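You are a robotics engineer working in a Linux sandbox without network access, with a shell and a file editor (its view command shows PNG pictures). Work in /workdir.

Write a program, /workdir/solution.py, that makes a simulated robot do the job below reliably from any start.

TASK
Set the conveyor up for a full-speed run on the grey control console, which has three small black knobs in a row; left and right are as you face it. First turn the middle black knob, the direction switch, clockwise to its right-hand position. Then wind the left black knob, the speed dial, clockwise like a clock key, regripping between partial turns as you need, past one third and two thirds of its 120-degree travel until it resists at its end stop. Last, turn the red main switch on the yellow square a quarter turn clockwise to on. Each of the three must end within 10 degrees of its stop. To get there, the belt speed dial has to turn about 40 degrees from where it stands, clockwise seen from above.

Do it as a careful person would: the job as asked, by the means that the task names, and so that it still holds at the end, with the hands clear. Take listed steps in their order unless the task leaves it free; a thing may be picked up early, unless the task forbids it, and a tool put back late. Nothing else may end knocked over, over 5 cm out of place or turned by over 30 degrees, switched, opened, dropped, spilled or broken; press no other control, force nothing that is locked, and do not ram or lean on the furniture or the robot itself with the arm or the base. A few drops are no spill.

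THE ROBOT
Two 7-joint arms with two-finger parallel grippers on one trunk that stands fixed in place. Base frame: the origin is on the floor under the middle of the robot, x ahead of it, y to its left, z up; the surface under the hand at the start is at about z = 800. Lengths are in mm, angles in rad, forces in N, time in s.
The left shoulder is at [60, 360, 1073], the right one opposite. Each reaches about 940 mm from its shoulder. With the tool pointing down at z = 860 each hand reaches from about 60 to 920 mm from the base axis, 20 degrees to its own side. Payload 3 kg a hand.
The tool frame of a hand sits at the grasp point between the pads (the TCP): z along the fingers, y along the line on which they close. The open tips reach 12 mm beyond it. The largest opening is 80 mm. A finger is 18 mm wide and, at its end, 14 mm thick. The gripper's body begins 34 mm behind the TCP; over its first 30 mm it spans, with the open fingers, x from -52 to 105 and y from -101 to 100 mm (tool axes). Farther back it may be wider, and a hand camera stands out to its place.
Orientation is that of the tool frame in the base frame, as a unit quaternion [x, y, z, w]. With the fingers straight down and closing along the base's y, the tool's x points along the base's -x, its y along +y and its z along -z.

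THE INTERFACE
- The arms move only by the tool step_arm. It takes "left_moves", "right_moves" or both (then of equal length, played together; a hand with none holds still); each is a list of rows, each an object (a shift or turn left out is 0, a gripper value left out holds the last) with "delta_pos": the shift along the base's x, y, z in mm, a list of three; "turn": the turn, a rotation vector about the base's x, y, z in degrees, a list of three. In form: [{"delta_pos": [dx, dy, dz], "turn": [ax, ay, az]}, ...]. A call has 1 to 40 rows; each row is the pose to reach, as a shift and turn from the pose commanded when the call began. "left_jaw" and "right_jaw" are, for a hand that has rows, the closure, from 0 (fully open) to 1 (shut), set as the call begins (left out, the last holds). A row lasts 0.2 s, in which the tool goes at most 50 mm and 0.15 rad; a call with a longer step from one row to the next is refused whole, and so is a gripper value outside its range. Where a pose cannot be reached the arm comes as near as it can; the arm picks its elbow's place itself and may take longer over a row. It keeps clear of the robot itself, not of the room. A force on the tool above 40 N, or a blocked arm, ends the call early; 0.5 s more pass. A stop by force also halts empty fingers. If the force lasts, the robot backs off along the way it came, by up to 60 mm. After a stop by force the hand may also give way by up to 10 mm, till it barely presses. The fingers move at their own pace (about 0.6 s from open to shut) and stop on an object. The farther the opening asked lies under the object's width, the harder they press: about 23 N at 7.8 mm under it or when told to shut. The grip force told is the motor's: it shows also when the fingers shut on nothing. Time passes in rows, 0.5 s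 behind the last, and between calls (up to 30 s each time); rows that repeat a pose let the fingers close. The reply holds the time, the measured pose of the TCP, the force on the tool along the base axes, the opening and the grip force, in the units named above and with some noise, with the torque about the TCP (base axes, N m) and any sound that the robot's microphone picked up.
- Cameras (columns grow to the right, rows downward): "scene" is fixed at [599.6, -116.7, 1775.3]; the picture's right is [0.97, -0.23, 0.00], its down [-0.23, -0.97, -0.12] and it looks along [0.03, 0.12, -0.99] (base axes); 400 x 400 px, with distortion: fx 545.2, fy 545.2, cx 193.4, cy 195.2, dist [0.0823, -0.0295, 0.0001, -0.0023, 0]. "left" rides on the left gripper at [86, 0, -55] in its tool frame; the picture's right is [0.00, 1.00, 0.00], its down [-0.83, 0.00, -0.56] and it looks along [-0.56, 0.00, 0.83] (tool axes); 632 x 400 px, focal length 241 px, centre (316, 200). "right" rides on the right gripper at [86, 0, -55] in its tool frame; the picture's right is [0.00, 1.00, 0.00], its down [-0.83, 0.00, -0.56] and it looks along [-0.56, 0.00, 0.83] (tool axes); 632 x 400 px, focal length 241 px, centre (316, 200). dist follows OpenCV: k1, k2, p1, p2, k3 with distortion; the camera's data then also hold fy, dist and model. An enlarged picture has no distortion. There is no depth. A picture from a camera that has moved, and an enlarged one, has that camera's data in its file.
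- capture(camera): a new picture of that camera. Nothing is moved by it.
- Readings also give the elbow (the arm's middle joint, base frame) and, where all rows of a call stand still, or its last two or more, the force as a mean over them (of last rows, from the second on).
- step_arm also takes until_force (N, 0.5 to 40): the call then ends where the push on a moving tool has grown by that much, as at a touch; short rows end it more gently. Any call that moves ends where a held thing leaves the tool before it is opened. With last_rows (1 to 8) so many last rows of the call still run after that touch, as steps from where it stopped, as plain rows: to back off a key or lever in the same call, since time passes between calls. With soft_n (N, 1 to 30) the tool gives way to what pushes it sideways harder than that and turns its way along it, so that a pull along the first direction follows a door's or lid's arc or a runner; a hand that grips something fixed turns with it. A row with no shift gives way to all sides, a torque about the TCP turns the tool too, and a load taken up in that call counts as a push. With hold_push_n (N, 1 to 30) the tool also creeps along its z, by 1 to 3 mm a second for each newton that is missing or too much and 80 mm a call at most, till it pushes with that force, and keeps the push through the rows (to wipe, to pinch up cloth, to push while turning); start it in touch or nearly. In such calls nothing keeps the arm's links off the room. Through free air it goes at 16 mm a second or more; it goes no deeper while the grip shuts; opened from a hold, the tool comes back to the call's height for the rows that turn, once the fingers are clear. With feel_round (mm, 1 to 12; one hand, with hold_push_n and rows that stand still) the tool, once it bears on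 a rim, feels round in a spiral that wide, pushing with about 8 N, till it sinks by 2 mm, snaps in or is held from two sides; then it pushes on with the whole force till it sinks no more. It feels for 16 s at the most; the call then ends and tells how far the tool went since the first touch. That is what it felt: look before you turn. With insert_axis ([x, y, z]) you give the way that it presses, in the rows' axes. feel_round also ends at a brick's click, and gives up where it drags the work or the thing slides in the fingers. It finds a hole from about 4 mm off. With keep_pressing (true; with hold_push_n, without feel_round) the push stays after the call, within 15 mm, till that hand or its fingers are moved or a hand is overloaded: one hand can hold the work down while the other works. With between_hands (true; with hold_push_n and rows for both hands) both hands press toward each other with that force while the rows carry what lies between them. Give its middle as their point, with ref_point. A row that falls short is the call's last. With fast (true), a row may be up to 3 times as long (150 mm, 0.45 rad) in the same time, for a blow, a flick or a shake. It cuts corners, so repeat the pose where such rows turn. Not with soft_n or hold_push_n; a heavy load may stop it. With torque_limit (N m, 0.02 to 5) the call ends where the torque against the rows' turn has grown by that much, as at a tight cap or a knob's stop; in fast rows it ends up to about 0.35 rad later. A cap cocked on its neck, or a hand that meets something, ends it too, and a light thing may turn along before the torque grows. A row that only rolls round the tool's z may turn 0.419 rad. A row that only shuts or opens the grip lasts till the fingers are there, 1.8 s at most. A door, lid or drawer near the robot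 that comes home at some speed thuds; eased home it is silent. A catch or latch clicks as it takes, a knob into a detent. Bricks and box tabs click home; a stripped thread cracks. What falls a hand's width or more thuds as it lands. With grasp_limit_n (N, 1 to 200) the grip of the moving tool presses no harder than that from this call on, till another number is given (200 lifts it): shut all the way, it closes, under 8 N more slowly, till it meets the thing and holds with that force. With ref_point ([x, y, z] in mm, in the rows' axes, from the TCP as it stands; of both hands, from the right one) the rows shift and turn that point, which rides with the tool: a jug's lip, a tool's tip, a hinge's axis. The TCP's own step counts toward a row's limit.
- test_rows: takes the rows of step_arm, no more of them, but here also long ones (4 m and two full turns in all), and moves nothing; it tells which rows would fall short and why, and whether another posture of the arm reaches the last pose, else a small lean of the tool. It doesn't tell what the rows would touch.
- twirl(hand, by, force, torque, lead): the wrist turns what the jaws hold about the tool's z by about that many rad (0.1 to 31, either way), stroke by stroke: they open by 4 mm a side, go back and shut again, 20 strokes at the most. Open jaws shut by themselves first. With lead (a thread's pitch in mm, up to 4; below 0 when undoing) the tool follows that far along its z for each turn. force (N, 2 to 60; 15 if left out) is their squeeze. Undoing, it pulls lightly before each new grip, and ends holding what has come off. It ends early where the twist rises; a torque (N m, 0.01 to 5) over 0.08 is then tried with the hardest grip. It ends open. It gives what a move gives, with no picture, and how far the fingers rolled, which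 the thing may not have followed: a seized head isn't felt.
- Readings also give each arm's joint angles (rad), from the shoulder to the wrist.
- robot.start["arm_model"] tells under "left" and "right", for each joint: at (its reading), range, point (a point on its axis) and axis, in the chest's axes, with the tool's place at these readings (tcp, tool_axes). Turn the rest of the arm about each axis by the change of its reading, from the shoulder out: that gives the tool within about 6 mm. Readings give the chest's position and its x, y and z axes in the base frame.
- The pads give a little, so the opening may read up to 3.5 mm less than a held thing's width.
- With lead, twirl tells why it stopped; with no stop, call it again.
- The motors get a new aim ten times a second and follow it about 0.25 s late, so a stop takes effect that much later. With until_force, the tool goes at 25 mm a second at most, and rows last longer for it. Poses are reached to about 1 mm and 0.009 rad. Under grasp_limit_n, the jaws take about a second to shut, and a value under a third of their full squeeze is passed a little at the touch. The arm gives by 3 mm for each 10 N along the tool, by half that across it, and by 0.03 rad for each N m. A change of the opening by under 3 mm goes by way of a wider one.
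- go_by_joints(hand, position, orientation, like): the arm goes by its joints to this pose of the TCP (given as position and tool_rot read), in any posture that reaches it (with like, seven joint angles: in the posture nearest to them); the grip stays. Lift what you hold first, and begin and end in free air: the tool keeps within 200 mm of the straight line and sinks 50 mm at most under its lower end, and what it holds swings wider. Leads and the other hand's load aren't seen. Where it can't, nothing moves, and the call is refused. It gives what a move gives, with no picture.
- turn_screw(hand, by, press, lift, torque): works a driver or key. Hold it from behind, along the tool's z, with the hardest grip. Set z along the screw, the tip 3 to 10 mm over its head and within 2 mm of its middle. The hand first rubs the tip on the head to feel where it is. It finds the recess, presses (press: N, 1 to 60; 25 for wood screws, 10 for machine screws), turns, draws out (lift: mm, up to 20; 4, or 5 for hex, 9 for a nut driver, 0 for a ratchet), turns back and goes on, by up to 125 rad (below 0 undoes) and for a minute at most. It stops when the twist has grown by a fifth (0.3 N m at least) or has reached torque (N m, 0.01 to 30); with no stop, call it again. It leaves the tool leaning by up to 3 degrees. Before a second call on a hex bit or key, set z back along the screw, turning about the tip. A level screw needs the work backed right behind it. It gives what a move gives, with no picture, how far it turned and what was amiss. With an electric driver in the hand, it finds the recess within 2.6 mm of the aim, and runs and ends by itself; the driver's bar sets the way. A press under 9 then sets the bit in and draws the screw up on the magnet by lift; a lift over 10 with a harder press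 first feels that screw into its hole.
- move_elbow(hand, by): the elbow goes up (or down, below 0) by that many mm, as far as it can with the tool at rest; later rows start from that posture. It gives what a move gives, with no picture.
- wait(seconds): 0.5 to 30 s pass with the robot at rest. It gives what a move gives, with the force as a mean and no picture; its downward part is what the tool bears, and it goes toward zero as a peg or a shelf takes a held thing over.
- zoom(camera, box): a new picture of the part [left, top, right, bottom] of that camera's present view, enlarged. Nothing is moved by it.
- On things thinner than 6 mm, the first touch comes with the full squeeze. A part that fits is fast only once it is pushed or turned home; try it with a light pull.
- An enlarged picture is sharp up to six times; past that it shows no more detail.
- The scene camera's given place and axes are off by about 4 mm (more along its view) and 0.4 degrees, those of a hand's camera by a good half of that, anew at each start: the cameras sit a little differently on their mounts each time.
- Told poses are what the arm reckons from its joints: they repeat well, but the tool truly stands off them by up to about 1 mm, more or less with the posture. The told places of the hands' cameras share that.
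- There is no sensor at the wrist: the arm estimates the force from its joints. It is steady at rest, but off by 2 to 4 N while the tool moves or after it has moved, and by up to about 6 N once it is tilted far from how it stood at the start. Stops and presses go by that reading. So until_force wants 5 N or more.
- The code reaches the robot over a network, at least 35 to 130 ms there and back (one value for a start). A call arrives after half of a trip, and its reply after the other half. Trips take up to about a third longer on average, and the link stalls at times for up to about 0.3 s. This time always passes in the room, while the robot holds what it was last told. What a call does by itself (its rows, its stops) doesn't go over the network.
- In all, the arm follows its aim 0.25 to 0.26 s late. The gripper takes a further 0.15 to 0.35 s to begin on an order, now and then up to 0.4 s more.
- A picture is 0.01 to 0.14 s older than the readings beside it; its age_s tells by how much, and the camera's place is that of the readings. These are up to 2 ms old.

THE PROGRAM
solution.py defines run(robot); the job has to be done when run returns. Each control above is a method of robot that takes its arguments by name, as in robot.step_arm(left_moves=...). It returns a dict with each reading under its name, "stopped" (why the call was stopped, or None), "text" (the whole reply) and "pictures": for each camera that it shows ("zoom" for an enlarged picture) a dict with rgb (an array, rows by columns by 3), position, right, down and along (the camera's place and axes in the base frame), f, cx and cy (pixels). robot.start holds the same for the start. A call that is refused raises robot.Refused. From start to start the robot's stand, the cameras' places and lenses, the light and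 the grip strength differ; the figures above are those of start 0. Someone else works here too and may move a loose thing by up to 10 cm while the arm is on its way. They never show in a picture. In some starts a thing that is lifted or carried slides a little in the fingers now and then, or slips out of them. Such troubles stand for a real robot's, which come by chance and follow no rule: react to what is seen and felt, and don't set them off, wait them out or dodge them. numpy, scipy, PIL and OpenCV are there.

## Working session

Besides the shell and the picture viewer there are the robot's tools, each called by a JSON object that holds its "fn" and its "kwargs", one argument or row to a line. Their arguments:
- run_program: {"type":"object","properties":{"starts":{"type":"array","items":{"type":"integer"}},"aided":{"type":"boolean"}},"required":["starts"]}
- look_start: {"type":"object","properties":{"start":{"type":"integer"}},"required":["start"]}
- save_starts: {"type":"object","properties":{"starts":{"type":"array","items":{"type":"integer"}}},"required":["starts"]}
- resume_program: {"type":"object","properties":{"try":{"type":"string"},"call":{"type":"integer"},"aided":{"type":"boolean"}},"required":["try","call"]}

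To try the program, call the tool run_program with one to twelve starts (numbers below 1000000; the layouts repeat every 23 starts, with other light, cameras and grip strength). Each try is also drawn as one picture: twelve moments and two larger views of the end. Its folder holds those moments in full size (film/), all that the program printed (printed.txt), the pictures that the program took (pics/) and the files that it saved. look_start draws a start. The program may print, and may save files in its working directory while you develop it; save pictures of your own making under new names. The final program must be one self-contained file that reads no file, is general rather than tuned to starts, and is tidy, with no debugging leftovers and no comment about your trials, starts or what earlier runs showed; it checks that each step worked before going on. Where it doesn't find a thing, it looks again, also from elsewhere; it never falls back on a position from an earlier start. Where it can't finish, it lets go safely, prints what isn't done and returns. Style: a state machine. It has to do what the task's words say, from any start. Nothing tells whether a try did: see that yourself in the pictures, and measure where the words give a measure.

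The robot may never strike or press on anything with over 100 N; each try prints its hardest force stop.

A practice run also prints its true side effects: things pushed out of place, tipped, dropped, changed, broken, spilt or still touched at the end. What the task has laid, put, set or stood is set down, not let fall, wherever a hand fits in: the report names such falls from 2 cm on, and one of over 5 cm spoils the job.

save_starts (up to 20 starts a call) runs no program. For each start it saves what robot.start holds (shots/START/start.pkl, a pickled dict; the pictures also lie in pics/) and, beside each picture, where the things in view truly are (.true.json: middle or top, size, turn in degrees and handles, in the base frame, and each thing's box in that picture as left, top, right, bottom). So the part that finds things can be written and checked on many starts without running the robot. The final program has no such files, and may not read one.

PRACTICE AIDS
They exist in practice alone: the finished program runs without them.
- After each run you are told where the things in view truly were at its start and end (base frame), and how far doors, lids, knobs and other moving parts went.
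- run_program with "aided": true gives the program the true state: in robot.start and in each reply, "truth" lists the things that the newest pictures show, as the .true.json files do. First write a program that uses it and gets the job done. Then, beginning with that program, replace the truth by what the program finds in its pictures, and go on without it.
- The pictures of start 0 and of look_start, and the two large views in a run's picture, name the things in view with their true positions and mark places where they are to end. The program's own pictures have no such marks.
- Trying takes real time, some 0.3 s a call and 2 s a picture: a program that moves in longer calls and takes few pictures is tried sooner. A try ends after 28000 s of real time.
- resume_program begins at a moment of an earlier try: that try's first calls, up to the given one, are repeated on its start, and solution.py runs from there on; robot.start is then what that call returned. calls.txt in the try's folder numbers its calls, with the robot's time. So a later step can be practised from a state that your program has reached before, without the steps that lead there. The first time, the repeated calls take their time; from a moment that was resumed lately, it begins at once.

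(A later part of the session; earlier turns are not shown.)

```bash
cd /workdir; cat > solution.py <<'E'
"""Sets the conveyor console up: direction switch, then speed dial, then main switch.

Each control is a disc with an upright fin.  A hand camera measures the row of controls,
a light touch gives the height of the fins, and a gentle pinch turns each fin until it
resists.  The hand leans back all the while, so that its wide body passes over the display
panel behind the row.  A new picture has to confirm each control before the next is begun.

Lengths are in mm.  Angles are in degrees, clockwise seen from above.
"""
from collections import Counter
from dataclasses import dataclass
from enum import Enum, auto

import cv2
import numpy as np
from scipy.spatial.transform import Rotation

UP = np.array([0.0, 0.0, 1.0])
SIDES = {"left": 1, "right": -1}


@dataclass(frozen=True)
class Shape:
    """The outline of a knob."""
    red: bool
    disc_radius: float
    disc_height: float
    fin_length: float
    fin_width: float


@dataclass(frozen=True)
class Control:
    """A knob that has to be turned clockwise to its stop."""
    name: str
    place: int      # in the row, counted from the left
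    stop: float     # where its pointer ends; 0 is straight away from the operator
    regrip: bool    # wound in partial turns instead of in one hold
    hands: tuple    # in order of preference


# The console.
BLACK = Shape(False, 12.5, 7.0, 28.3, 6.3)
RED = Shape(True, 17.8, 6.3, 38.5, 6.5)
ROW = (RED, BLACK, BLACK, BLACK)
PITCH = 75.0                # from knob to knob
FIN_TOP = 24.0              # above the deck
CONTROLS = (
    Control("direction switch", 2, 30.0, False, ("right", "left")),
    Control("speed dial", 1, 60.0, True, ("right", "left")),
    Control("main switch", 0, 90.0, False, ("left", "right")),
)

# Looking.
SEARCH_MIDDLE = np.array([700.0, 0.0, 880.0])   # of the level area that is searched
PARK = (400.0, 380.0, 1150.0)                   # left hand; mirrored for the right
LOOKOUTS = (PARK, (520.0, 180.0, 1230.0), (480.0, 480.0, 1230.0))
VIEWPOINTS = ((-25.0, 0.0, 120.0), (-50.0, 30.0, 150.0), (-10.0, -25.0, 145.0))  # ahead, right, up
MIN_OVERLAP = 0.75          # of a fitted outline with what is seen
SEEN_AT_STOP = 6.0          # how far from its stop a pointer may seem

# Gripping and turning.
TIP = 12.5                  # fingertips beyond the TCP
PINCH = 7.5                 # middle of the pinch beyond the TCP
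PINCH_HEIGHT = 19.5         # above the deck
LEAN = 20.0
HOVER = 70.0
FULL_OPENING = 80.0
OPENING = 27.0
GRIP_FORCE = 12.0
FIN_WIDTHS = (5.0, 14.5)    # openings of a sound grip on a fin
STRIDE = 20.0               # turn between two checks of the grip
PARTIAL_TURN = 40.0
NUDGE = 5.0                 # turn between two checks for the stop
PRIED = 0.9                 # a fin that stands fast opens the jaws by more than this in a nudge
MAX_OVERTURN = 15.0
MAX_ATTEMPTS = 3
MAX_SETBACKS = 8


def heading(angle):
    """The level unit vector that lies this far clockwise of the base's x."""
    return np.array([np.cos(np.radians(angle)), -np.sin(np.radians(angle)), 0.0])


# ---------------------------------------------------------------------------- vision

@dataclass
class Console:
    """The row of knobs: where their axes meet the deck and, if measured, how they point."""
    feet: np.ndarray
    pointers: tuple = ()

    @property
    def stride(self):
        return np.polyfit(range(len(self.feet)), self.feet, 1)[0]

    @property
    def yaw(self):
        """The direction from the operator's side toward the display panel."""
        return np.degrees(np.arctan2(-self.stride[1], self.stride[0])) - 90


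def project(pic, points):
    """The pixel columns and rows at which a picture shows these points."""
    rays = points - pic["position"]
    depth = np.maximum(rays @ pic["along"], 1e-3)
    x, y = rays @ pic["right"] / depth, rays @ pic["down"] / depth
    if pic.get("dist") is not None:
        k1, k2, p1, p2, k3 = pic["dist"]
        x, y = np.clip(x, -1, 1), np.clip(y, -1, 1)
        r2 = x * x + y * y
        gain = 1 + r2 * (k1 + r2 * (k2 + r2 * k3))
        x, y = (x * gain + 2 * p1 * x * y + p2 * (r2 + 2 * x * x),
                y * gain + 2 * p2 * x * y + p1 * (r2 + 2 * y * y))
    return pic["cx"] + pic["f"] * x - 0.5, pic["cy"] + pic.get("fy", pic["f"]) * y - 0.5


def slide_to_height(pic, points, z):
    """Moves points along their lines of sight to the height z."""
    eye = pic["position"]
    return eye + (points - eye) * (z - eye[2]) / (points[..., 2:] - eye[2])


def slide_to_scale(pic, points):
    """Moves a row of points along their lines of sight till they stand a pitch apart."""
    eye = pic["position"]
    return eye + (points - eye) * PITCH / np.linalg.norm(Console(points).stride)


def colour_maps(pic, middle, half, step):
    """How black, red and yellow (0 to 1) a level square looks; columns along x, rows along y."""
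    ticks = np.arange(-half, half + 1) * step
    x, y = np.meshgrid(ticks, ticks)
    u, v = project(pic, middle + np.dstack([x, y, np.zeros_like(x)]))
    r, g, b = cv2.split(cv2.remap(pic["rgb"].astype(np.float32), u.astype(np.float32),
                                  v.astype(np.float32), cv2.INTER_LINEAR))
    light = r + g + b + 30
    wider_than_knob = np.ones((int(40 / step) | 1,) * 2, np.uint8)
    ground = cv2.morphologyEx(cv2.blur(light, (3, 3)), cv2.MORPH_CLOSE, wider_than_knob)
    red = np.clip(((r - 2 * g + b) / light - 0.1) / 0.2, 0, 1)
    black = np.clip((0.6 - light / ground) / 0.2, 0, 1) * (1 - red)
    yellow = np.clip(((g - b) / light - 0.08) / 0.08, 0, 1) * (1 - red)
    return black, red, yellow


def blob_middles(colour, smallest, largest):
    """The middles of the compact patches of a colour whose pixel count lies in a range."""
    mask = cv2.morphologyEx((colour > 0.5).astype(np.uint8), cv2.MORPH_OPEN, np.ones((3, 3), np.uint8))
    _, _, stats, middles = cv2.connectedComponentsWithStats(mask)
    area = stats[:, cv2.CC_STAT_AREA]
    extent = stats[:, [cv2.CC_STAT_WIDTH, cv2.CC_STAT_HEIGHT]].max(axis=1)
    return middles[(smallest < area) & (area < largest) & (extent < 2.5 * np.sqrt(area))]


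def find_console(pic):
    """Roughly locates a red knob on yellow with three evenly spaced black ones to its right."""
    step, half = 1.5, 400
    black, red, yellow = colour_maps(pic, SEARCH_MIDDLE, half, step)
    knobs = blob_middles(black, 150 / step ** 2, 1800 / step ** 2)
    yellow_near = cv2.blur(yellow, (41, 41))
    row, least_miss = None, 0.15
    for switch in blob_middles(red, 400 / step ** 2, 3500 / step ** 2):
        if yellow_near[int(switch[1]), int(switch[0])] < 0.05:
            continue
        for last in knobs:
            stride = (last - switch) / 3
            length = np.linalg.norm(stride)
            if not 0.65 < length * step / PITCH < 1.5 or stride[1] > -0.5 * length:
                continue
            miss = max(np.linalg.norm(knobs - switch - i * stride, axis=1).min() for i in (1, 2)) / length
            if miss < least_miss:
                row, least_miss = switch + np.outer(range(len(ROW)), stride), miss
    if row is None:
        return None
    middles = SEARCH_MIDDLE + np.c_[(row - half) * step, np.zeros(len(ROW))]
    return Console(slide_to_scale(pic, middles) - FIN_TOP / 2 * UP)


def draw_knob(pic, shape, foot, angle, middle, half, step):
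    """How a knob, less its white pointer mark, would look on a square of colour_maps."""
    along, across = heading(angle), heading(angle + 90)
    disc = [shape.disc_radius * heading(a) + h * UP
            for a in range(0, 360, 15) for h in (0, shape.disc_height)]
    fin = [s * shape.fin_length * along + t * shape.fin_width * across + h * UP
           for s in (-0.5, 0.5) for t in (-0.5, 0.5) for h in (shape.disc_height, FIN_TOP - 1)]
    mark = [s * along + t * across + FIN_TOP * UP
            for s in (3, shape.fin_length / 2 - 1) for t in (-0.9, 0.9)]
    mask = np.zeros((2 * half + 1,) * 2, np.uint8)
    for corners, value in ((disc, 1), (fin, 1), (mark, 0)):
        flat = slide_to_height(pic, foot + np.array(corners), middle[2])
        pixels = np.round(((flat - middle)[:, :2] / step + half) * 16).astype(np.int32)
        cv2.fillConvexPoly(mask, cv2.convexHull(pixels), value, shift=4)
    return mask.astype(np.float32)


def fit_knob(pic, shape, foot, yaw):
    """Fits a knob's outline from coarse to fine; gives its foot, its angle and the overlap."""
    step, half = 0.3, 150
    angle = yaw + 15
    for spread, count, slack in ((90, 25, 45), (8, 9, 8), (3, 7, 8)):
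        middle = slide_to_height(pic, foot + FIN_TOP / 2 * UP, foot[2])
        black, red, _ = colour_maps(pic, middle, half + slack, step)
        seen = red if shape.red else black
        fits = []
        for guess in angle + np.linspace(-spread, spread, count):
            mask = draw_knob(pic, shape, foot, guess, middle, half, step)
            _, score, _, corner = cv2.minMaxLoc(cv2.matchTemplate(2 * seen - 1, mask, cv2.TM_CCORR))
            fits.append((score, guess, corner, mask))
        _, angle, (column, row), mask = max(fits, key=lambda fit: fit[0])
        foot = foot + np.array([column - slack, row - slack, 0]) * step
    seen = seen[row:row + len(mask), column:column + len(mask)]
    seen = seen * cv2.dilate(mask, np.ones((21, 21), np.uint8))
    return foot, angle, np.minimum(seen, mask).sum() / np.maximum(seen, mask).sum()


def measure_console(pic):
    """The knobs' places and pointers from a near picture, or None if they aren't seen well."""
    rough = find_console(pic)
    if rough is None:
        return None
    feet, angles, overlaps = zip(*(fit_knob(pic, shape, foot, rough.yaw)
                                   for shape, foot in zip(ROW, rough.feet)))
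    console = Console(slide_to_scale(pic, np.array(feet)))
    unevenness = np.abs(np.diff(console.feet, axis=0) - console.stride).max()
    if min(overlaps) < MIN_OVERLAP or unevenness > 3:
        return None
    console.pointers = tuple(angle - console.yaw for angle in angles)
    return console


# ---------------------------------------------------------------------------- motion

class Setback(Exception):
    """A step did not work out."""


@dataclass(frozen=True)
class Pose:
    position: np.ndarray
    rotation: Rotation

    def drawn_back(self, distance):
        return Pose(self.position - self.rotation.apply([0, 0, distance]), self.rotation)


def tool_rotation(fingers, along_pads):
    """The tool with its fingers along one direction and its pads parallel to another."""
    closing = np.cross(along_pads, fingers)
    closing /= np.linalg.norm(closing)
    return Rotation.from_matrix(np.column_stack([np.cross(closing, fingers), closing, fingers]))


def upright_pose(position, yaw=0.0):
    return Pose(np.array(position), tool_rotation(-UP, heading(yaw)))


def pinch_pose(foot, yaw, pointer):
    """The hand around a fin, leaning away from the display panel."""
    fingers = np.sin(np.radians(LEAN)) * heading(yaw) - np.cos(np.radians(LEAN)) * UP
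    rotation = tool_rotation(fingers, heading(yaw + pointer))
    return Pose(foot + PINCH_HEIGHT * UP, rotation).drawn_back(PINCH)


def line(start, end, step):
    """Poses from start to end, at most step mm and a safe turn apart."""
    shift = end.position - start.position
    turn = (end.rotation * start.rotation.inv()).as_rotvec()
    count = int(np.ceil(max(1, np.linalg.norm(shift) / step, np.linalg.norm(turn) / 0.11)))
    return [Pose(start.position + part * shift, Rotation.from_rotvec(part * turn) * start.rotation)
            for part in np.arange(1, count + 1) / count]


class Hand:
    """One arm, moved by poses in the base frame."""

    def __init__(self, robot, side):
        self.robot, self.side = robot, side
        self.reply = robot.start
        self.aim = self.pose

    @property
    def pose(self):
        return Pose(np.array(self.reply[f"{self.side}_position"]),
                    Rotation.from_quat(self.reply[f"{self.side}_tool_rot"]))

    @property
    def opening(self):
        return self.reply[f"{self.side}_grip_width"]

    def rows(self, poses):
        return {f"{self.side}_moves": [
            {"delta_pos": (pose.position - self.aim.position).tolist(),
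             "turn": (pose.rotation * self.aim.rotation.inv()).as_rotvec(degrees=True).tolist()}
            for pose in poses]}

    def reaches(self, poses):
        return "fall short" not in self.robot.test_rows(**self.rows(poses))["text"]

    def play(self, poses, opening=None, **options):
        """Sends the poses as rows; tells whether the call ran to its end."""
        if opening is not None:
            options[f"{self.side}_jaw"] = 1 - opening / FULL_OPENING
        self.reply = self.robot.step_arm(**self.rows(poses), **options)
        cut_short = self.reply["stopped"] or "out of reach" in self.reply["text"]
        self.aim = self.pose if cut_short else poses[-1]
        return not self.reply["stopped"]

    def follow(self, poses, opening=None, **options):
        """Goes through the poses, settles, and checks that it got to the last."""
        if not self.play(poses + poses[-1:] * 2, opening, **options):
            raise Setback(self.reply["stopped"])
        if (np.linalg.norm(self.pose.position - poses[-1].position) > 10
                or (self.pose.rotation * poses[-1].rotation.inv()).magnitude() > 0.1):
            raise Setback(f"the {self.side} hand fell short of its aim")

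    def move(self, target, opening=None, step=30.0):
        """Goes straight through free air."""
        self.aim = self.pose
        self.follow(line(self.aim, target, step), opening)

    def feel_toward(self, target, step, force):
        """Creeps to the target; tells whether it touched something on the way."""
        return not self.play(line(self.aim, target, step), until_force=force)

    def set_jaws(self, opening):
        self.follow([self.aim] * 2, opening, grasp_limit_n=GRIP_FORCE)

    def go_to_side(self, place):
        """Goes, upright, to a place given for the left hand and mirrored for the right."""
        target = upright_pose(np.array(place) * [1, SIDES[self.side], 1])
        if np.linalg.norm(target.position - self.pose.position) > 10:
            self.move(target)


# ---------------------------------------------------------------------------- the job

class State(Enum):
    FIND = auto()
    SEARCH = auto()
    CHOOSE_HAND = auto()
    LOOK = auto()
    DECIDE = auto()
    FEEL_HEIGHT = auto()
    REACH = auto()
    GRIP = auto()
    TURN = auto()
    FEEL_STOP = auto()
    LET_GO = auto()
    FINISH = auto()
    DONE = auto()


class Job:
    """The state machine: the method named after a state does its step and returns the next."""

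    def __init__(self, robot):
        self.robot = robot
        self.hands = {side: Hand(robot, side) for side in SIDES}
        self.pictures = robot.start["pictures"]
        self.lookouts = list(LOOKOUTS)
        self.console = None
        self.sight = None           # the camera's axis when the console was last measured
        self.deck = None            # height, as felt
        self.todo = list(CONTROLS)
        self.hand = None
        self.at_knob = False
        self.foot = None            # of the knob in hand, corrected by feel
        self.pointer = None         # of the knob in hand
        self.gripped_at = None      # its pointer when the jaws last shut
        self.failed_looks = 0
        self.attempts = Counter()

    def run(self):
        state, setbacks = State.FIND, 0
        while state is not State.DONE:
            try:
                state = getattr(self, state.name.lower())()
            except (Setback, self.robot.Refused) as trouble:
                print(f"Setback in {state.name}: {trouble}")
                setbacks += 1
                self.deck = None
                if state is State.FINISH:
                    state = State.DONE
                elif setbacks > MAX_SETBACKS:
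                    state = State.FINISH
                else:
                    state = State.LET_GO
        if self.todo:
            print("Not done:", ", ".join(control.name for control in self.todo))
        else:
            print("Done: direction switch, speed dial and main switch are at their stops.")

    @property
    def control(self):
        return self.todo[0]

    def pinch(self, pointer):
        return pinch_pose(self.foot, self.console.yaw, pointer)

    def view_pose(self, viewpoint):
        """A pose from which the hand's camera sees the whole row."""
        ahead, right, up = viewpoint
        feet, yaw = self.console.feet, self.console.yaw
        spot = (feet[self.control.place] + feet.mean(axis=0)) / 2
        return upright_pose(spot + ahead * heading(yaw) + right * heading(yaw + 90) + up * UP, yaw)

    def give_way(self):
        """Shifts the turning axis to where the held fin pulls the hand; tells by how much."""
        pull = (self.hand.pose.position - self.pinch(self.pointer).position) * [1, 1, 0]
        self.foot = self.foot + pull
        if np.linalg.norm((self.foot - self.console.feet[self.control.place])[:2]) > 14:
            raise Setback(f"the {self.control.name} is not where it was seen")
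        return np.linalg.norm(pull)

    def turn_to(self, pointer, step):
        count = int(np.ceil(abs(pointer - self.pointer) / step))
        self.hand.follow([self.pinch(p) for p in np.linspace(self.pointer, pointer, count + 1)[1:]])
        self.pointer = pointer

    def check_grip(self):
        if not FIN_WIDTHS[0] < self.hand.opening < FIN_WIDTHS[1]:
            raise Setback(f"no sound grip on the {self.control.name}: opening {self.hand.opening} mm")

    def leave_knob(self):
        if self.at_knob:
            self.hand.play([self.hand.aim] * 3, max(OPENING, self.hand.opening))
            self.hand.move(self.hand.pose.drawn_back(HOVER), step=12.0)
            self.at_knob = False

    def find(self):
        for camera in ("right", "left", "scene"):
            if camera in self.pictures:
                self.console = find_console(self.pictures[camera])
                if self.console is not None:
                    return State.CHOOSE_HAND
        return State.SEARCH

    def search(self):
        """Takes new pictures from the next lookout."""
        self.console, self.hand, self.failed_looks = None, None, 0
        if not self.lookouts:
            print("The console was not found.")
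            return State.FINISH
        lookout = self.lookouts.pop(0)
        for hand in self.hands.values():
            hand.go_to_side(lookout)
        self.pictures = {camera: self.robot.capture(camera=camera)["pictures"][camera]
                         for camera in ("right", "left", "scene")}
        return State.FIND

    def choose_hand(self):
        """Takes a hand that can make the whole turn, with the other one out of its way."""
        control, console = self.control, self.console
        first = console.pointers[control.place] if console.pointers else -control.stop
        path = [pinch_pose(console.feet[control.place], console.yaw, pointer)
                for pointer in np.linspace(first, control.stop + NUDGE, 6)]
        for side, other in (control.hands, control.hands[::-1]):
            self.hands[other].go_to_side(PARK)
            if self.hands[side].reaches([self.view_pose(VIEWPOINTS[0])] + path):
                if self.hand is self.hands[side]:
                    return State.FEEL_HEIGHT
                self.hand = self.hands[side]
                return State.LOOK
            self.hand = None
        print(f"Neither hand reaches the {control.name}.")
        return State.FINISH

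    def look(self):
        """Measures the row, from another viewpoint each time that this fails."""
        if self.failed_looks == len(VIEWPOINTS):
            return State.SEARCH
        self.failed_looks += 1
        self.hand.move(self.view_pose(VIEWPOINTS[self.failed_looks - 1]))
        pic = self.robot.capture(camera=self.hand.side)["pictures"][self.hand.side]
        console = measure_console(pic)
        if console is None:
            print("The knobs are not seen clearly; looking again.")
            return State.LOOK
        self.console, self.sight, self.failed_looks = console, pic["along"], 0
        return State.DECIDE

    def decide(self):
        """Goes on to the first control that the picture does not show at its stop."""
        pointers, previous = self.console.pointers, self.control
        print("Pointers:", ", ".join(f"{c.name} {pointers[c.place]:.0f} of {c.stop:.0f}" for c in CONTROLS))
        self.todo = [c for c in CONTROLS if abs(pointers[c.place] - c.stop) > SEEN_AT_STOP]
        if not self.todo or self.attempts[self.control] == MAX_ATTEMPTS:
            return State.FINISH
        return State.FEEL_HEIGHT if self.control is previous else State.CHOOSE_HAND

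    def feel_height(self):
        """Touches the fin's top, since a picture gives the height only to some millimetres."""
        if self.deck is None:
            foot = self.console.feet[self.control.place]
            on_top = upright_pose(foot + (FIN_TOP + TIP) * UP, self.console.yaw)
            self.hand.move(on_top.drawn_back(HOVER), opening=0.0)
            self.hand.move(on_top.drawn_back(13), step=15.0)
            touched = self.hand.feel_toward(on_top.drawn_back(-13), step=1.0, force=6.0)
            deck = self.hand.pose.position[2] - TIP - FIN_TOP
            self.hand.move(on_top.drawn_back(HOVER), step=20.0)
            if not touched:
                raise Setback(f"the top of the {self.control.name} was not felt")
            self.deck = deck
        return State.REACH

    def reach(self):
        """Brings the open fingers down on both sides of the fin."""
        control = self.control
        seen = self.console.feet[control.place]
        self.foot = seen + self.sight * (self.deck - seen[2]) / self.sight[2]
        self.pointer = self.console.pointers[control.place]
        pinch = self.pinch(self.pointer)
        opening = OPENING + 4 * self.attempts[control]
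        self.attempts[control] += 1
        self.hand.move(pinch.drawn_back(HOVER), opening)
        self.at_knob = True
        self.hand.move(pinch.drawn_back(24), step=15.0)
        if self.hand.feel_toward(pinch, step=2.5, force=10.0):
            raise Setback(f"the hand met something on its way to the {control.name}")
        return State.GRIP

    def grip(self):
        """Shuts gently and lets the fin centre the hand."""
        self.hand.set_jaws(0.0)
        for _ in range(5):
            if self.give_way() < 0.8:
                break
            self.hand.follow([self.pinch(self.pointer)])
        self.check_grip()
        self.gripped_at = self.pointer
        return State.TURN

    def turn(self):
        """Turns by one stride toward a nudge short of the stop, or opens for a new grip."""
        remaining = self.control.stop - NUDGE - self.pointer
        if remaining < 1:
            return State.FEEL_STOP
        if self.control.regrip and self.pointer - self.gripped_at > PARTIAL_TURN - 1:
            self.hand.set_jaws(self.hand.opening + 8)
            return State.GRIP
        self.turn_to(self.pointer + min(STRIDE, remaining), step=4.0)
        self.give_way()
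        self.check_grip()
        return State.TURN

    def feel_stop(self):
        """Nudges on till the fin stands fast and pries the jaws apart."""
        if self.pointer > self.control.stop + MAX_OVERTURN - NUDGE / 2:
            raise Setback(f"the stop of the {self.control.name} was not felt")
        before = self.hand.opening
        self.turn_to(self.pointer + NUDGE, step=1.7)
        if self.hand.opening - before < PRIED:
            return State.FEEL_STOP
        print(f"The {self.control.name} resists at its stop.")
        return State.LET_GO

    def let_go(self):
        self.leave_knob()
        if self.console is None:
            return State.SEARCH
        return State.CHOOSE_HAND if self.hand is None else State.LOOK

    def finish(self):
        self.leave_knob()
        for hand in self.hands.values():
            hand.go_to_side(PARK)
        return State.DONE


def run(robot):
    Job(robot).run()
E
cat > t5.py <<'E'
import pickle,glob,json,os,numpy as np
import solution as S
n=0
for s in sorted(int(x) for x in os.listdir('shots')):
    st=pickle.load(open(f'shots/{s}/start.pkl','rb'))
    T={}
    for f in glob.glob(f'shots/{s}/pics/*.true.json'):
        for t in json.load(open(f))['things']: T[t['name']]=t
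    m=np.array(T['main switch']['pivot'])
    R={c:S.find_console(p) for c,p in st['pictures'].items()}
    print(s,{c:None if r is None else (int(np.linalg.norm(r.feet[0]-m)),round(float(r.yaw))) for c,r in R.items()})
names=['main switch','belt speed dial','belt direction switch','light dial']
for f in sorted(glob.glob('runs/006*/data.pkl')):
    for p,tr,k in pickle.load(open(f,'rb')):
        if k is None:
            c=S.measure_console(p); print((c.feet-[tr[n][0] for n in names]).mean(0).round(1),round(c.yaw,1),np.round(np.array(c.pointers)-[tr[n][1] for n in names],1))
E
python3 t5.py
```

```text
0 {'scene': (7, 0), 'right': (5, 0), 'left': (8, 0)}
1 {'scene': (9, -1), 'right': (5, 0), 'left': (5, 0)}
2 {'scene': (19, 0), 'right': (13, 0), 'left': (4, 0)}
3 {'scene': (17, 0), 'right': (8, 0), 'left': (2, 0)}
4 {'scene': (8, 0), 'right': (7, 0), 'left': None}
5 {'scene': (11, 0), 'right': (6, 1), 'left': (6, 0)}
6 {'scene': (11, 0), 'right': None, 'left': (8, 0)}
7 {'scene': (11, 0), 'right': (5, 1), 'left': None}
8 {'scene': (5, 0), 'right': (4, 0), 'left': (3, 0)}
9 {'scene': (17, 0), 'right': (1, 1), 'left': None}
10 {'scene': (11, 0), 'right': (5, 0), 'left': (7, 0)}
11 {'scene': (12, 0), 'right': (6, 0), 'left': None}
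12 {'scene': (15, 0), 'right': (6, 0), 'left': (5, 0)}
13 {'scene': (12, 0), 'right': (4, 0), 'left': None}
14 {'scene': (7, 0), 'right': (12, 0), 'left': None}
15 {'scene': (12, 0), 'right': (5, 0), 'left': (6, 0)}
16 {'scene': (15, 0), 'right': (9, 0), 'left': None}
17 {'scene': (26, 0), 'right': (4, 0), 'left': None}
18 {'scene': (14, 0), 'right': (9, 0), 'left': None}
19 {'scene': None, 'right': (2, 1), 'left': (6, 0)}
20 {'scene': (17, 0), 'right': (5, 1), 'left': None}
21 {'scene': (8, -1), 'right': (8, 0), 'left': (4, 0)}
22 {'scene': (17, 0), 'right': (1, 0), 'left': (9, 0)}
[ 3.9 -3.7 -4.1] -0.0 [-0.5 -0.5  0.5  0.5]
[ 3.9 -3.7 -4.4] 0.0 [ 0.4 -1.6  1.4  1.4]
[ 4.2 -3.7 -4.4] 0.0 [-1.5 -0.5  2.5  1.5]
[0.2 0.1 1.8] 0.3 [-0.9  0.1  1.1  0.1]
[-0.1  0.2  1.7] 0.3 [-1.2 -0.2  0.8  0.8]
[-0.6  2.  -1.8] 0.2 [-0.5 -1.5 -1.5  0.5]
[-0.7  1.9 -1.8] 0.2 [-1.4 -0.4 -0.4  1.6]
[-0.4  2.2 -1.9] 0.2 [-0.6  0.4  0.4  1.4]
[-0.1  1.3  1.7] 0.1 [-0.2  0.8 -0.2  0.8]
[-0.   1.3  2.2] 0.0 [ 0.8 -0.2  0.8  0.8]
[-0.5 -1.1 -1.1] -0.1 [-0.5 -0.5 -0.5  0.5]
[-0.6 -0.8 -1.4] -0.1 [-0.5  0.5 -0.5  1.5]
[-0.5 -0.9 -1.1] -0.1 [-0.4  0.6  0.6  1.6]
[-3.7  2.4  3.7] 0.1 [-1.  0.  0.  1.]
[-3.8  2.5  3.9] 0.1 [-0.3 -0.3 -0.3  0.7]
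```

{"fn": "run_program", "kwargs": {
  "starts": [2,3,4]
}}

```text
start 2: the program ran to its end; ended at 130 s after 65 calls; force stops 0; side effects: none; picture: runs/010_start2/film.png
truly, at the start (base frame, mm): belt direction switch middle [685.0, -75.0, 880.0], turned to -30.0 degrees (shut -30.0, open 30.0); belt speed dial middle [685.0, 0.0, 880.0], turned to -60.0 degrees (shut -60.0, open 60.0); main switch middle [685.0, 75.0, 879.0], turned to 0.0 degrees (shut 0.0, open 90.0); counter zero button middle [600.0, -265.0, 877.0], slid to -0.0 (shut 0.0, open 3.0); eject button middle [600.0, -215.0, 877.0], slid to -0.0 (shut 0.0, open 3.0); shuttle home button middle [600.0, -165.0, 877.0], slid to -0.0 (shut 0.0, open 3.0); emergency stop middle [685.0, -240.0, 900.0], slid to 0.0 (shut 0.0, open 8.0); rear shuttle send button middle [600.0, -115.0, 877.0], slid to -0.0 (shut 0.0, open 3.0); scratched circuit board middle [475.0, -180.0, 801.0], turned -96.0 degrees; light dial middle [685.0, -150.0, 880.0], turned to 60.0 degrees (shut -60.0, open 60.0); fuse carrier middle [762.0, -220.0, 946.0], turned -90.0 degrees; front shuttle send button middle [600.0, -65.0, 877.0], slid to -0.0 (shut 0.0, open 3.0); belt start button middle [600.0, 85.0, 877.0], slid to -0.0 (shut 0.0, open 3.0); inspect button middle [600.0, -15.0, 877.0], slid to -0.0 (shut 0.0, open 3.0); belt stop button middle [600.0, 35.0, 877.0], slid to -0.0 (shut 0.0, open 3.0); front fixture plate middle [740.0, 499.0, 1000.0], slid to 0.0 (shut 0.0, open 932.0)
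truly, at the end (base frame, mm): belt direction switch middle [685.0, -75.0, 880.0], turned to 30.0 degrees (shut -30.0, open 30.0); belt speed dial middle [685.0, 0.0, 880.0], turned to 60.0 degrees (shut -60.0, open 60.0); main switch middle [685.0, 75.0, 879.0], turned to 90.0 degrees (shut 0.0, open 90.0); counter zero button middle [600.0, -265.0, 877.0], slid to -0.0 (shut 0.0, open 3.0); eject button middle [600.0, -215.0, 877.0], slid to -0.0 (shut 0.0, open 3.0); shuttle home button middle [600.0, -165.0, 877.0], slid to -0.0 (shut 0.0, open 3.0); emergency stop middle [685.0, -240.0, 900.0], slid to 0.0 (shut 0.0, open 8.0); scratched circuit board middle [475.0, -180.0, 801.0], turned -96.0 degrees; rear shuttle send button middle [600.0, -115.0, 877.0], slid to -0.0 (shut 0.0, open 3.0); fuse carrier middle [762.0, -220.0, 946.0], turned -90.0 degrees; belt start button middle [600.0, 85.0, 877.0], slid to -0.0 (shut 0.0, open 3.0)
truly, parts that move: belt direction switch turns from -30 (shut) to 30 (open) degrees: -30 at the start, -30 to 30 on the way, 30 at the end; belt speed dial turns from -60 (shut) to 60 (open) degrees: -60 at the start, -60 to 60 on the way, 60 at the end; main switch turns from 0 (shut) to 90 (open) degrees: 0 at the start, 0 to 90 on the way, 90 at the end; counter zero button slides from 0 (shut) to 3 (open) mm: -0 at the start, -0 to -0 on the way, -0 at the end; eject button slides from 0 (shut) to 3 (open) mm: -0 at the start, -0 to -0 on the way, -0 at the end; shuttle home button slides from 0 (shut) to 3 (open) mm: -0 at the start, -0 to -0 on the way, -0 at the end; emergency stop slides from 0 (shut) to 8 (open) mm: 0 at the start, 0 to 0 on the way, 0 at the end; rear shuttle send button slides from 0 (shut) to 3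 (open) mm: -0 at the start, -0 to -0 on the way, -0 at the end
Pointers: direction switch -29 of 30, speed dial -60 of 60, main switch -1 of 90
The direction switch resists at its stop.
Pointers: direction switch 31 of 30, speed dial -59 of 60, main switch -1 of 90
The speed dial resists at its stop.
Pointers: direction switch 32 of 30, speed dial 60 of 60, main switch 0 of 90
Pointers: direction switch 31 of 30, speed dial 60 of 60, main switch 0 of 90
The main switch resists at its stop.
Pointers: direction switch 31 of 30, speed dial 61 of 60, main switch 91 of 90
Done: direction switch, speed dial and main switch are at their stops.

start 3: the program ran to its end; ended at 132 s after 65 calls; force stops 0; side effects: none; picture: runs/010_start3/film.png
truly, at the start (base frame, mm): belt direction switch middle [735.0, -125.0, 880.0], turned to -30.0 degrees (shut -30.0, open 30.0); belt speed dial middle [735.0, -50.0, 880.0], turned to -60.0 degrees (shut -60.0, open 60.0); main switch middle [735.0, 25.0, 879.0], turned to 0.0 degrees (shut 0.0, open 90.0); eject button middle [650.0, -265.0, 877.0], slid to -0.0 (shut 0.0, open 3.0); shuttle home button middle [650.0, -215.0, 877.0], slid to -0.0 (shut 0.0, open 3.0); counter zero button middle [650.0, -315.0, 877.0], slid to -0.0 (shut 0.0, open 3.0); rear shuttle send button middle [650.0, -165.0, 877.0], slid to -0.0 (shut 0.0, open 3.0); emergency stop middle [735.0, -290.0, 900.0], slid to 0.0 (shut 0.0, open 8.0); fuse carrier middle [812.0, -270.0, 946.0], turned -90.0 degrees; light dial middle [735.0, -200.0, 880.0], turned to 60.0 degrees (shut -60.0, open 60.0); front shuttle send button middle [650.0, -115.0, 877.0], slid to -0.0 (shut 0.0, open 3.0); belt start button middle [650.0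, 35.0, 877.0], slid to -0.0 (shut 0.0, open 3.0); inspect button middle [650.0, -65.0, 877.0], slid to -0.0 (shut 0.0, open 3.0); scratched circuit board middle [525.0, -230.0, 801.0], turned -96.0 degrees; belt stop button middle [650.0, -15.0, 877.0], slid to -0.0 (shut 0.0, open 3.0); front fixture plate middle [790.0, 449.0, 1000.0], slid to 0.0 (shut 0.0, open 932.0)
truly, at the end (base frame, mm): belt direction switch middle [735.0, -125.0, 880.0], turned to 30.0 degrees (shut -30.0, open 30.0); belt speed dial middle [735.0, -50.0, 880.0], turned to 60.0 degrees (shut -60.0, open 60.0); main switch middle [735.0, 25.0, 879.0], turned to 90.0 degrees (shut 0.0, open 90.0); counter zero button middle [650.0, -315.0, 877.0], slid to -0.0 (shut 0.0, open 3.0); eject button middle [650.0, -265.0, 877.0], slid to -0.0 (shut 0.0, open 3.0); scratched circuit board middle [525.0, -230.0, 801.0], turned -96.0 degrees; shuttle home button middle [650.0, -215.0, 877.0], slid to -0.0 (shut 0.0, open 3.0); front fixture plate middle [790.0, 449.0, 1000.0], slid to 0.0 (shut 0.0, open 932.0); emergency stop middle [735.0, -290.0, 900.0], slid to 0.0 (shut 0.0, open 8.0); rear shuttle send button middle [650.0, -165.0, 877.0], slid to -0.0 (shut 0.0, open 3.0)
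truly, parts that move: belt direction switch turns from -30 (shut) to 30 (open) degrees: -30 at the start, -30 to 30 on the way, 30 at the end; belt speed dial turns from -60 (shut) to 60 (open) degrees: -60 at the start, -60 to 60 on the way, 60 at the end; main switch turns from 0 (shut) to 90 (open) degrees: 0 at the start, 0 to 90 on the way, 90 at the end; eject button slides from 0 (shut) to 3 (open) mm: -0 at the start, -0 to -0 on the way, -0 at the end; shuttle home button slides from 0 (shut) to 3 (open) mm: -0 at the start, -0 to -0 on the way, -0 at the end; counter zero button slides from 0 (shut) to 3 (open) mm: -0 at the start, -0 to -0 on the way, -0 at the end; rear shuttle send button slides from 0 (shut) to 3 (open) mm: -0 at the start, -0 to -0 on the way, -0 at the end; emergency stop slides from 0 (shut) to 8 (open) mm: 0 at the start, 0 to 0 on the way, 0 at the end
Pointers: direction switch -29 of 30, speed dial -59 of 60, main switch -1 of 90
The direction switch resists at its stop.
Pointers: direction switch 29 of 30, speed dial -59 of 60, main switch -1 of 90
The speed dial resists at its stop.
Pointers: direction switch 32 of 30, speed dial 60 of 60, main switch -3 of 90
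Pointers: direction switch 30 of 30, speed dial 61 of 60, main switch -0 of 90
The main switch resists at its stop.
Pointers: direction switch 31 of 30, speed dial 60 of 60, main switch 90 of 90
Done: direction switch, speed dial and main switch are at their stops.

start 4: the program ran to its end; ended at 130 s after 64 calls; force stops 0; side effects: none; picture: runs/010_start4/film.png
truly, at the start (base frame, mm): belt direction switch middle [685.0, -125.0, 880.0], turned to -30.0 degrees (shut -30.0, open 30.0); belt speed dial middle [685.0, -50.0, 880.0], turned to -60.0 degrees (shut -60.0, open 60.0); main switch middle [685.0, 25.0, 879.0], turned to 0.0 degrees (shut 0.0, open 90.0); fuse carrier middle [762.0, -270.0, 946.0], turned -90.0 degrees; emergency stop middle [685.0, -290.0, 900.0], slid to 0.0 (shut 0.0, open 8.0); counter zero button middle [600.0, -315.0, 877.0], slid to -0.0 (shut 0.0, open 3.0); eject button middle [600.0, -265.0, 877.0], slid to -0.0 (shut 0.0, open 3.0); shuttle home button middle [600.0, -215.0, 877.0], slid to -0.0 (shut 0.0, open 3.0); front board pusher middle [728.0, 458.0, 1061.0], slid to 0.0 (shut 0.0, open 92.0); light dial middle [685.0, -200.0, 880.0], turned to 60.0 degrees (shut -60.0, open 60.0); front fixture plate middle [740.0, 449.0, 1000.0], slid to 0.0 (shut 0.0, open 932.0); rear shuttle send button middle [600.0, -165.0, 877.0], slid to -0.0 (shut 0.0, open 3.0); belt start button middle [600.0, 35.0, 877.0], slid to -0.0 (shut 0.0, open 3.0); front shuttle send button middle [600.0, -115.0, 877.0], slid to -0.0 (shut 0.0, open 3.0); belt stop button middle [600.0, -15.0, 877.0], slid to -0.0 (shut 0.0, open 3.0); inspect button middle [600.0, -65.0, 877.0], slid to -0.0 (shut 0.0, open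 3.0)
truly, at the end (base frame, mm): belt direction switch middle [685.0, -125.0, 880.0], turned to 30.0 degrees (shut -30.0, open 30.0); belt speed dial middle [685.0, -50.0, 880.0], turned to 60.0 degrees (shut -60.0, open 60.0); main switch middle [685.0, 25.0, 879.0], turned to 90.0 degrees (shut 0.0, open 90.0); counter zero button middle [600.0, -315.0, 877.0], slid to -0.0 (shut 0.0, open 3.0); eject button middle [600.0, -265.0, 877.0], slid to -0.0 (shut 0.0, open 3.0); shuttle home button middle [600.0, -215.0, 877.0], slid to -0.0 (shut 0.0, open 3.0); front fixture plate middle [740.0, 449.0, 1000.0], slid to 0.0 (shut 0.0, open 932.0); scratched circuit board middle [475.0, -230.0, 801.0], turned -96.0 degrees; emergency stop middle [685.0, -290.0, 900.0], slid to 0.0 (shut 0.0, open 8.0); rear shuttle send button middle [600.0, -165.0, 877.0], slid to -0.0 (shut 0.0, open 3.0); fuse carrier middle [762.0, -270.0, 946.0], turned -90.0 degrees; front shuttle send button middle [600.0, -115.0, 877.0], slid to -0.0 (shut 0.0, open 3.0); light dial middle [685.0, -200.0, 880.0], turned to 60.0 degrees (shut -60.0, open 60.0)
truly, parts that move: belt direction switch turns from -30 (shut) to 30 (open) degrees: -30 at the start, -30 to 30 on the way, 30 at the end; belt speed dial turns from -60 (shut) to 60 (open) degrees: -60 at the start, -60 to 60 on the way, 60 at the end; main switch turns from 0 (shut) to 90 (open) degrees: 0 at the start, 0 to 90 on the way, 90 at the end; emergency stop slides from 0 (shut) to 8 (open) mm: 0 at the start, 0 to 0 on the way, 0 at the end; counter zero button slides from 0 (shut) to 3 (open) mm: -0 at the start, -0 to -0 on the way, -0 at the end; eject button slides from 0 (shut) to 3 (open) mm: -0 at the start, -0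 to -0 on the way, -0 at the end; shuttle home button slides from 0 (shut) to 3 (open) mm: -0 at the start, -0 to -0 on the way, -0 at the end; front board pusher slides from 0 (shut) to 92 (open) mm: 0 at the start, 0 to 0 on the way, 0 at the end
Pointers: direction switch -30 of 30, speed dial -61 of 60, main switch -1 of 90
The direction switch resists at its stop.
Pointers: direction switch 31 of 30, speed dial -59 of 60, main switch -2 of 90
The speed dial resists at its stop.
Pointers: direction switch 32 of 30, speed dial 59 of 60, main switch -2 of 90
Pointers: direction switch 32 of 30, speed dial 59 of 60, main switch -1 of 90
The main switch resists at its stop.
Pointers: direction switch 32 of 30, speed dial 60 of 60, main switch 91 of 90
Done: direction switch, speed dial and main switch are at their stops.
```

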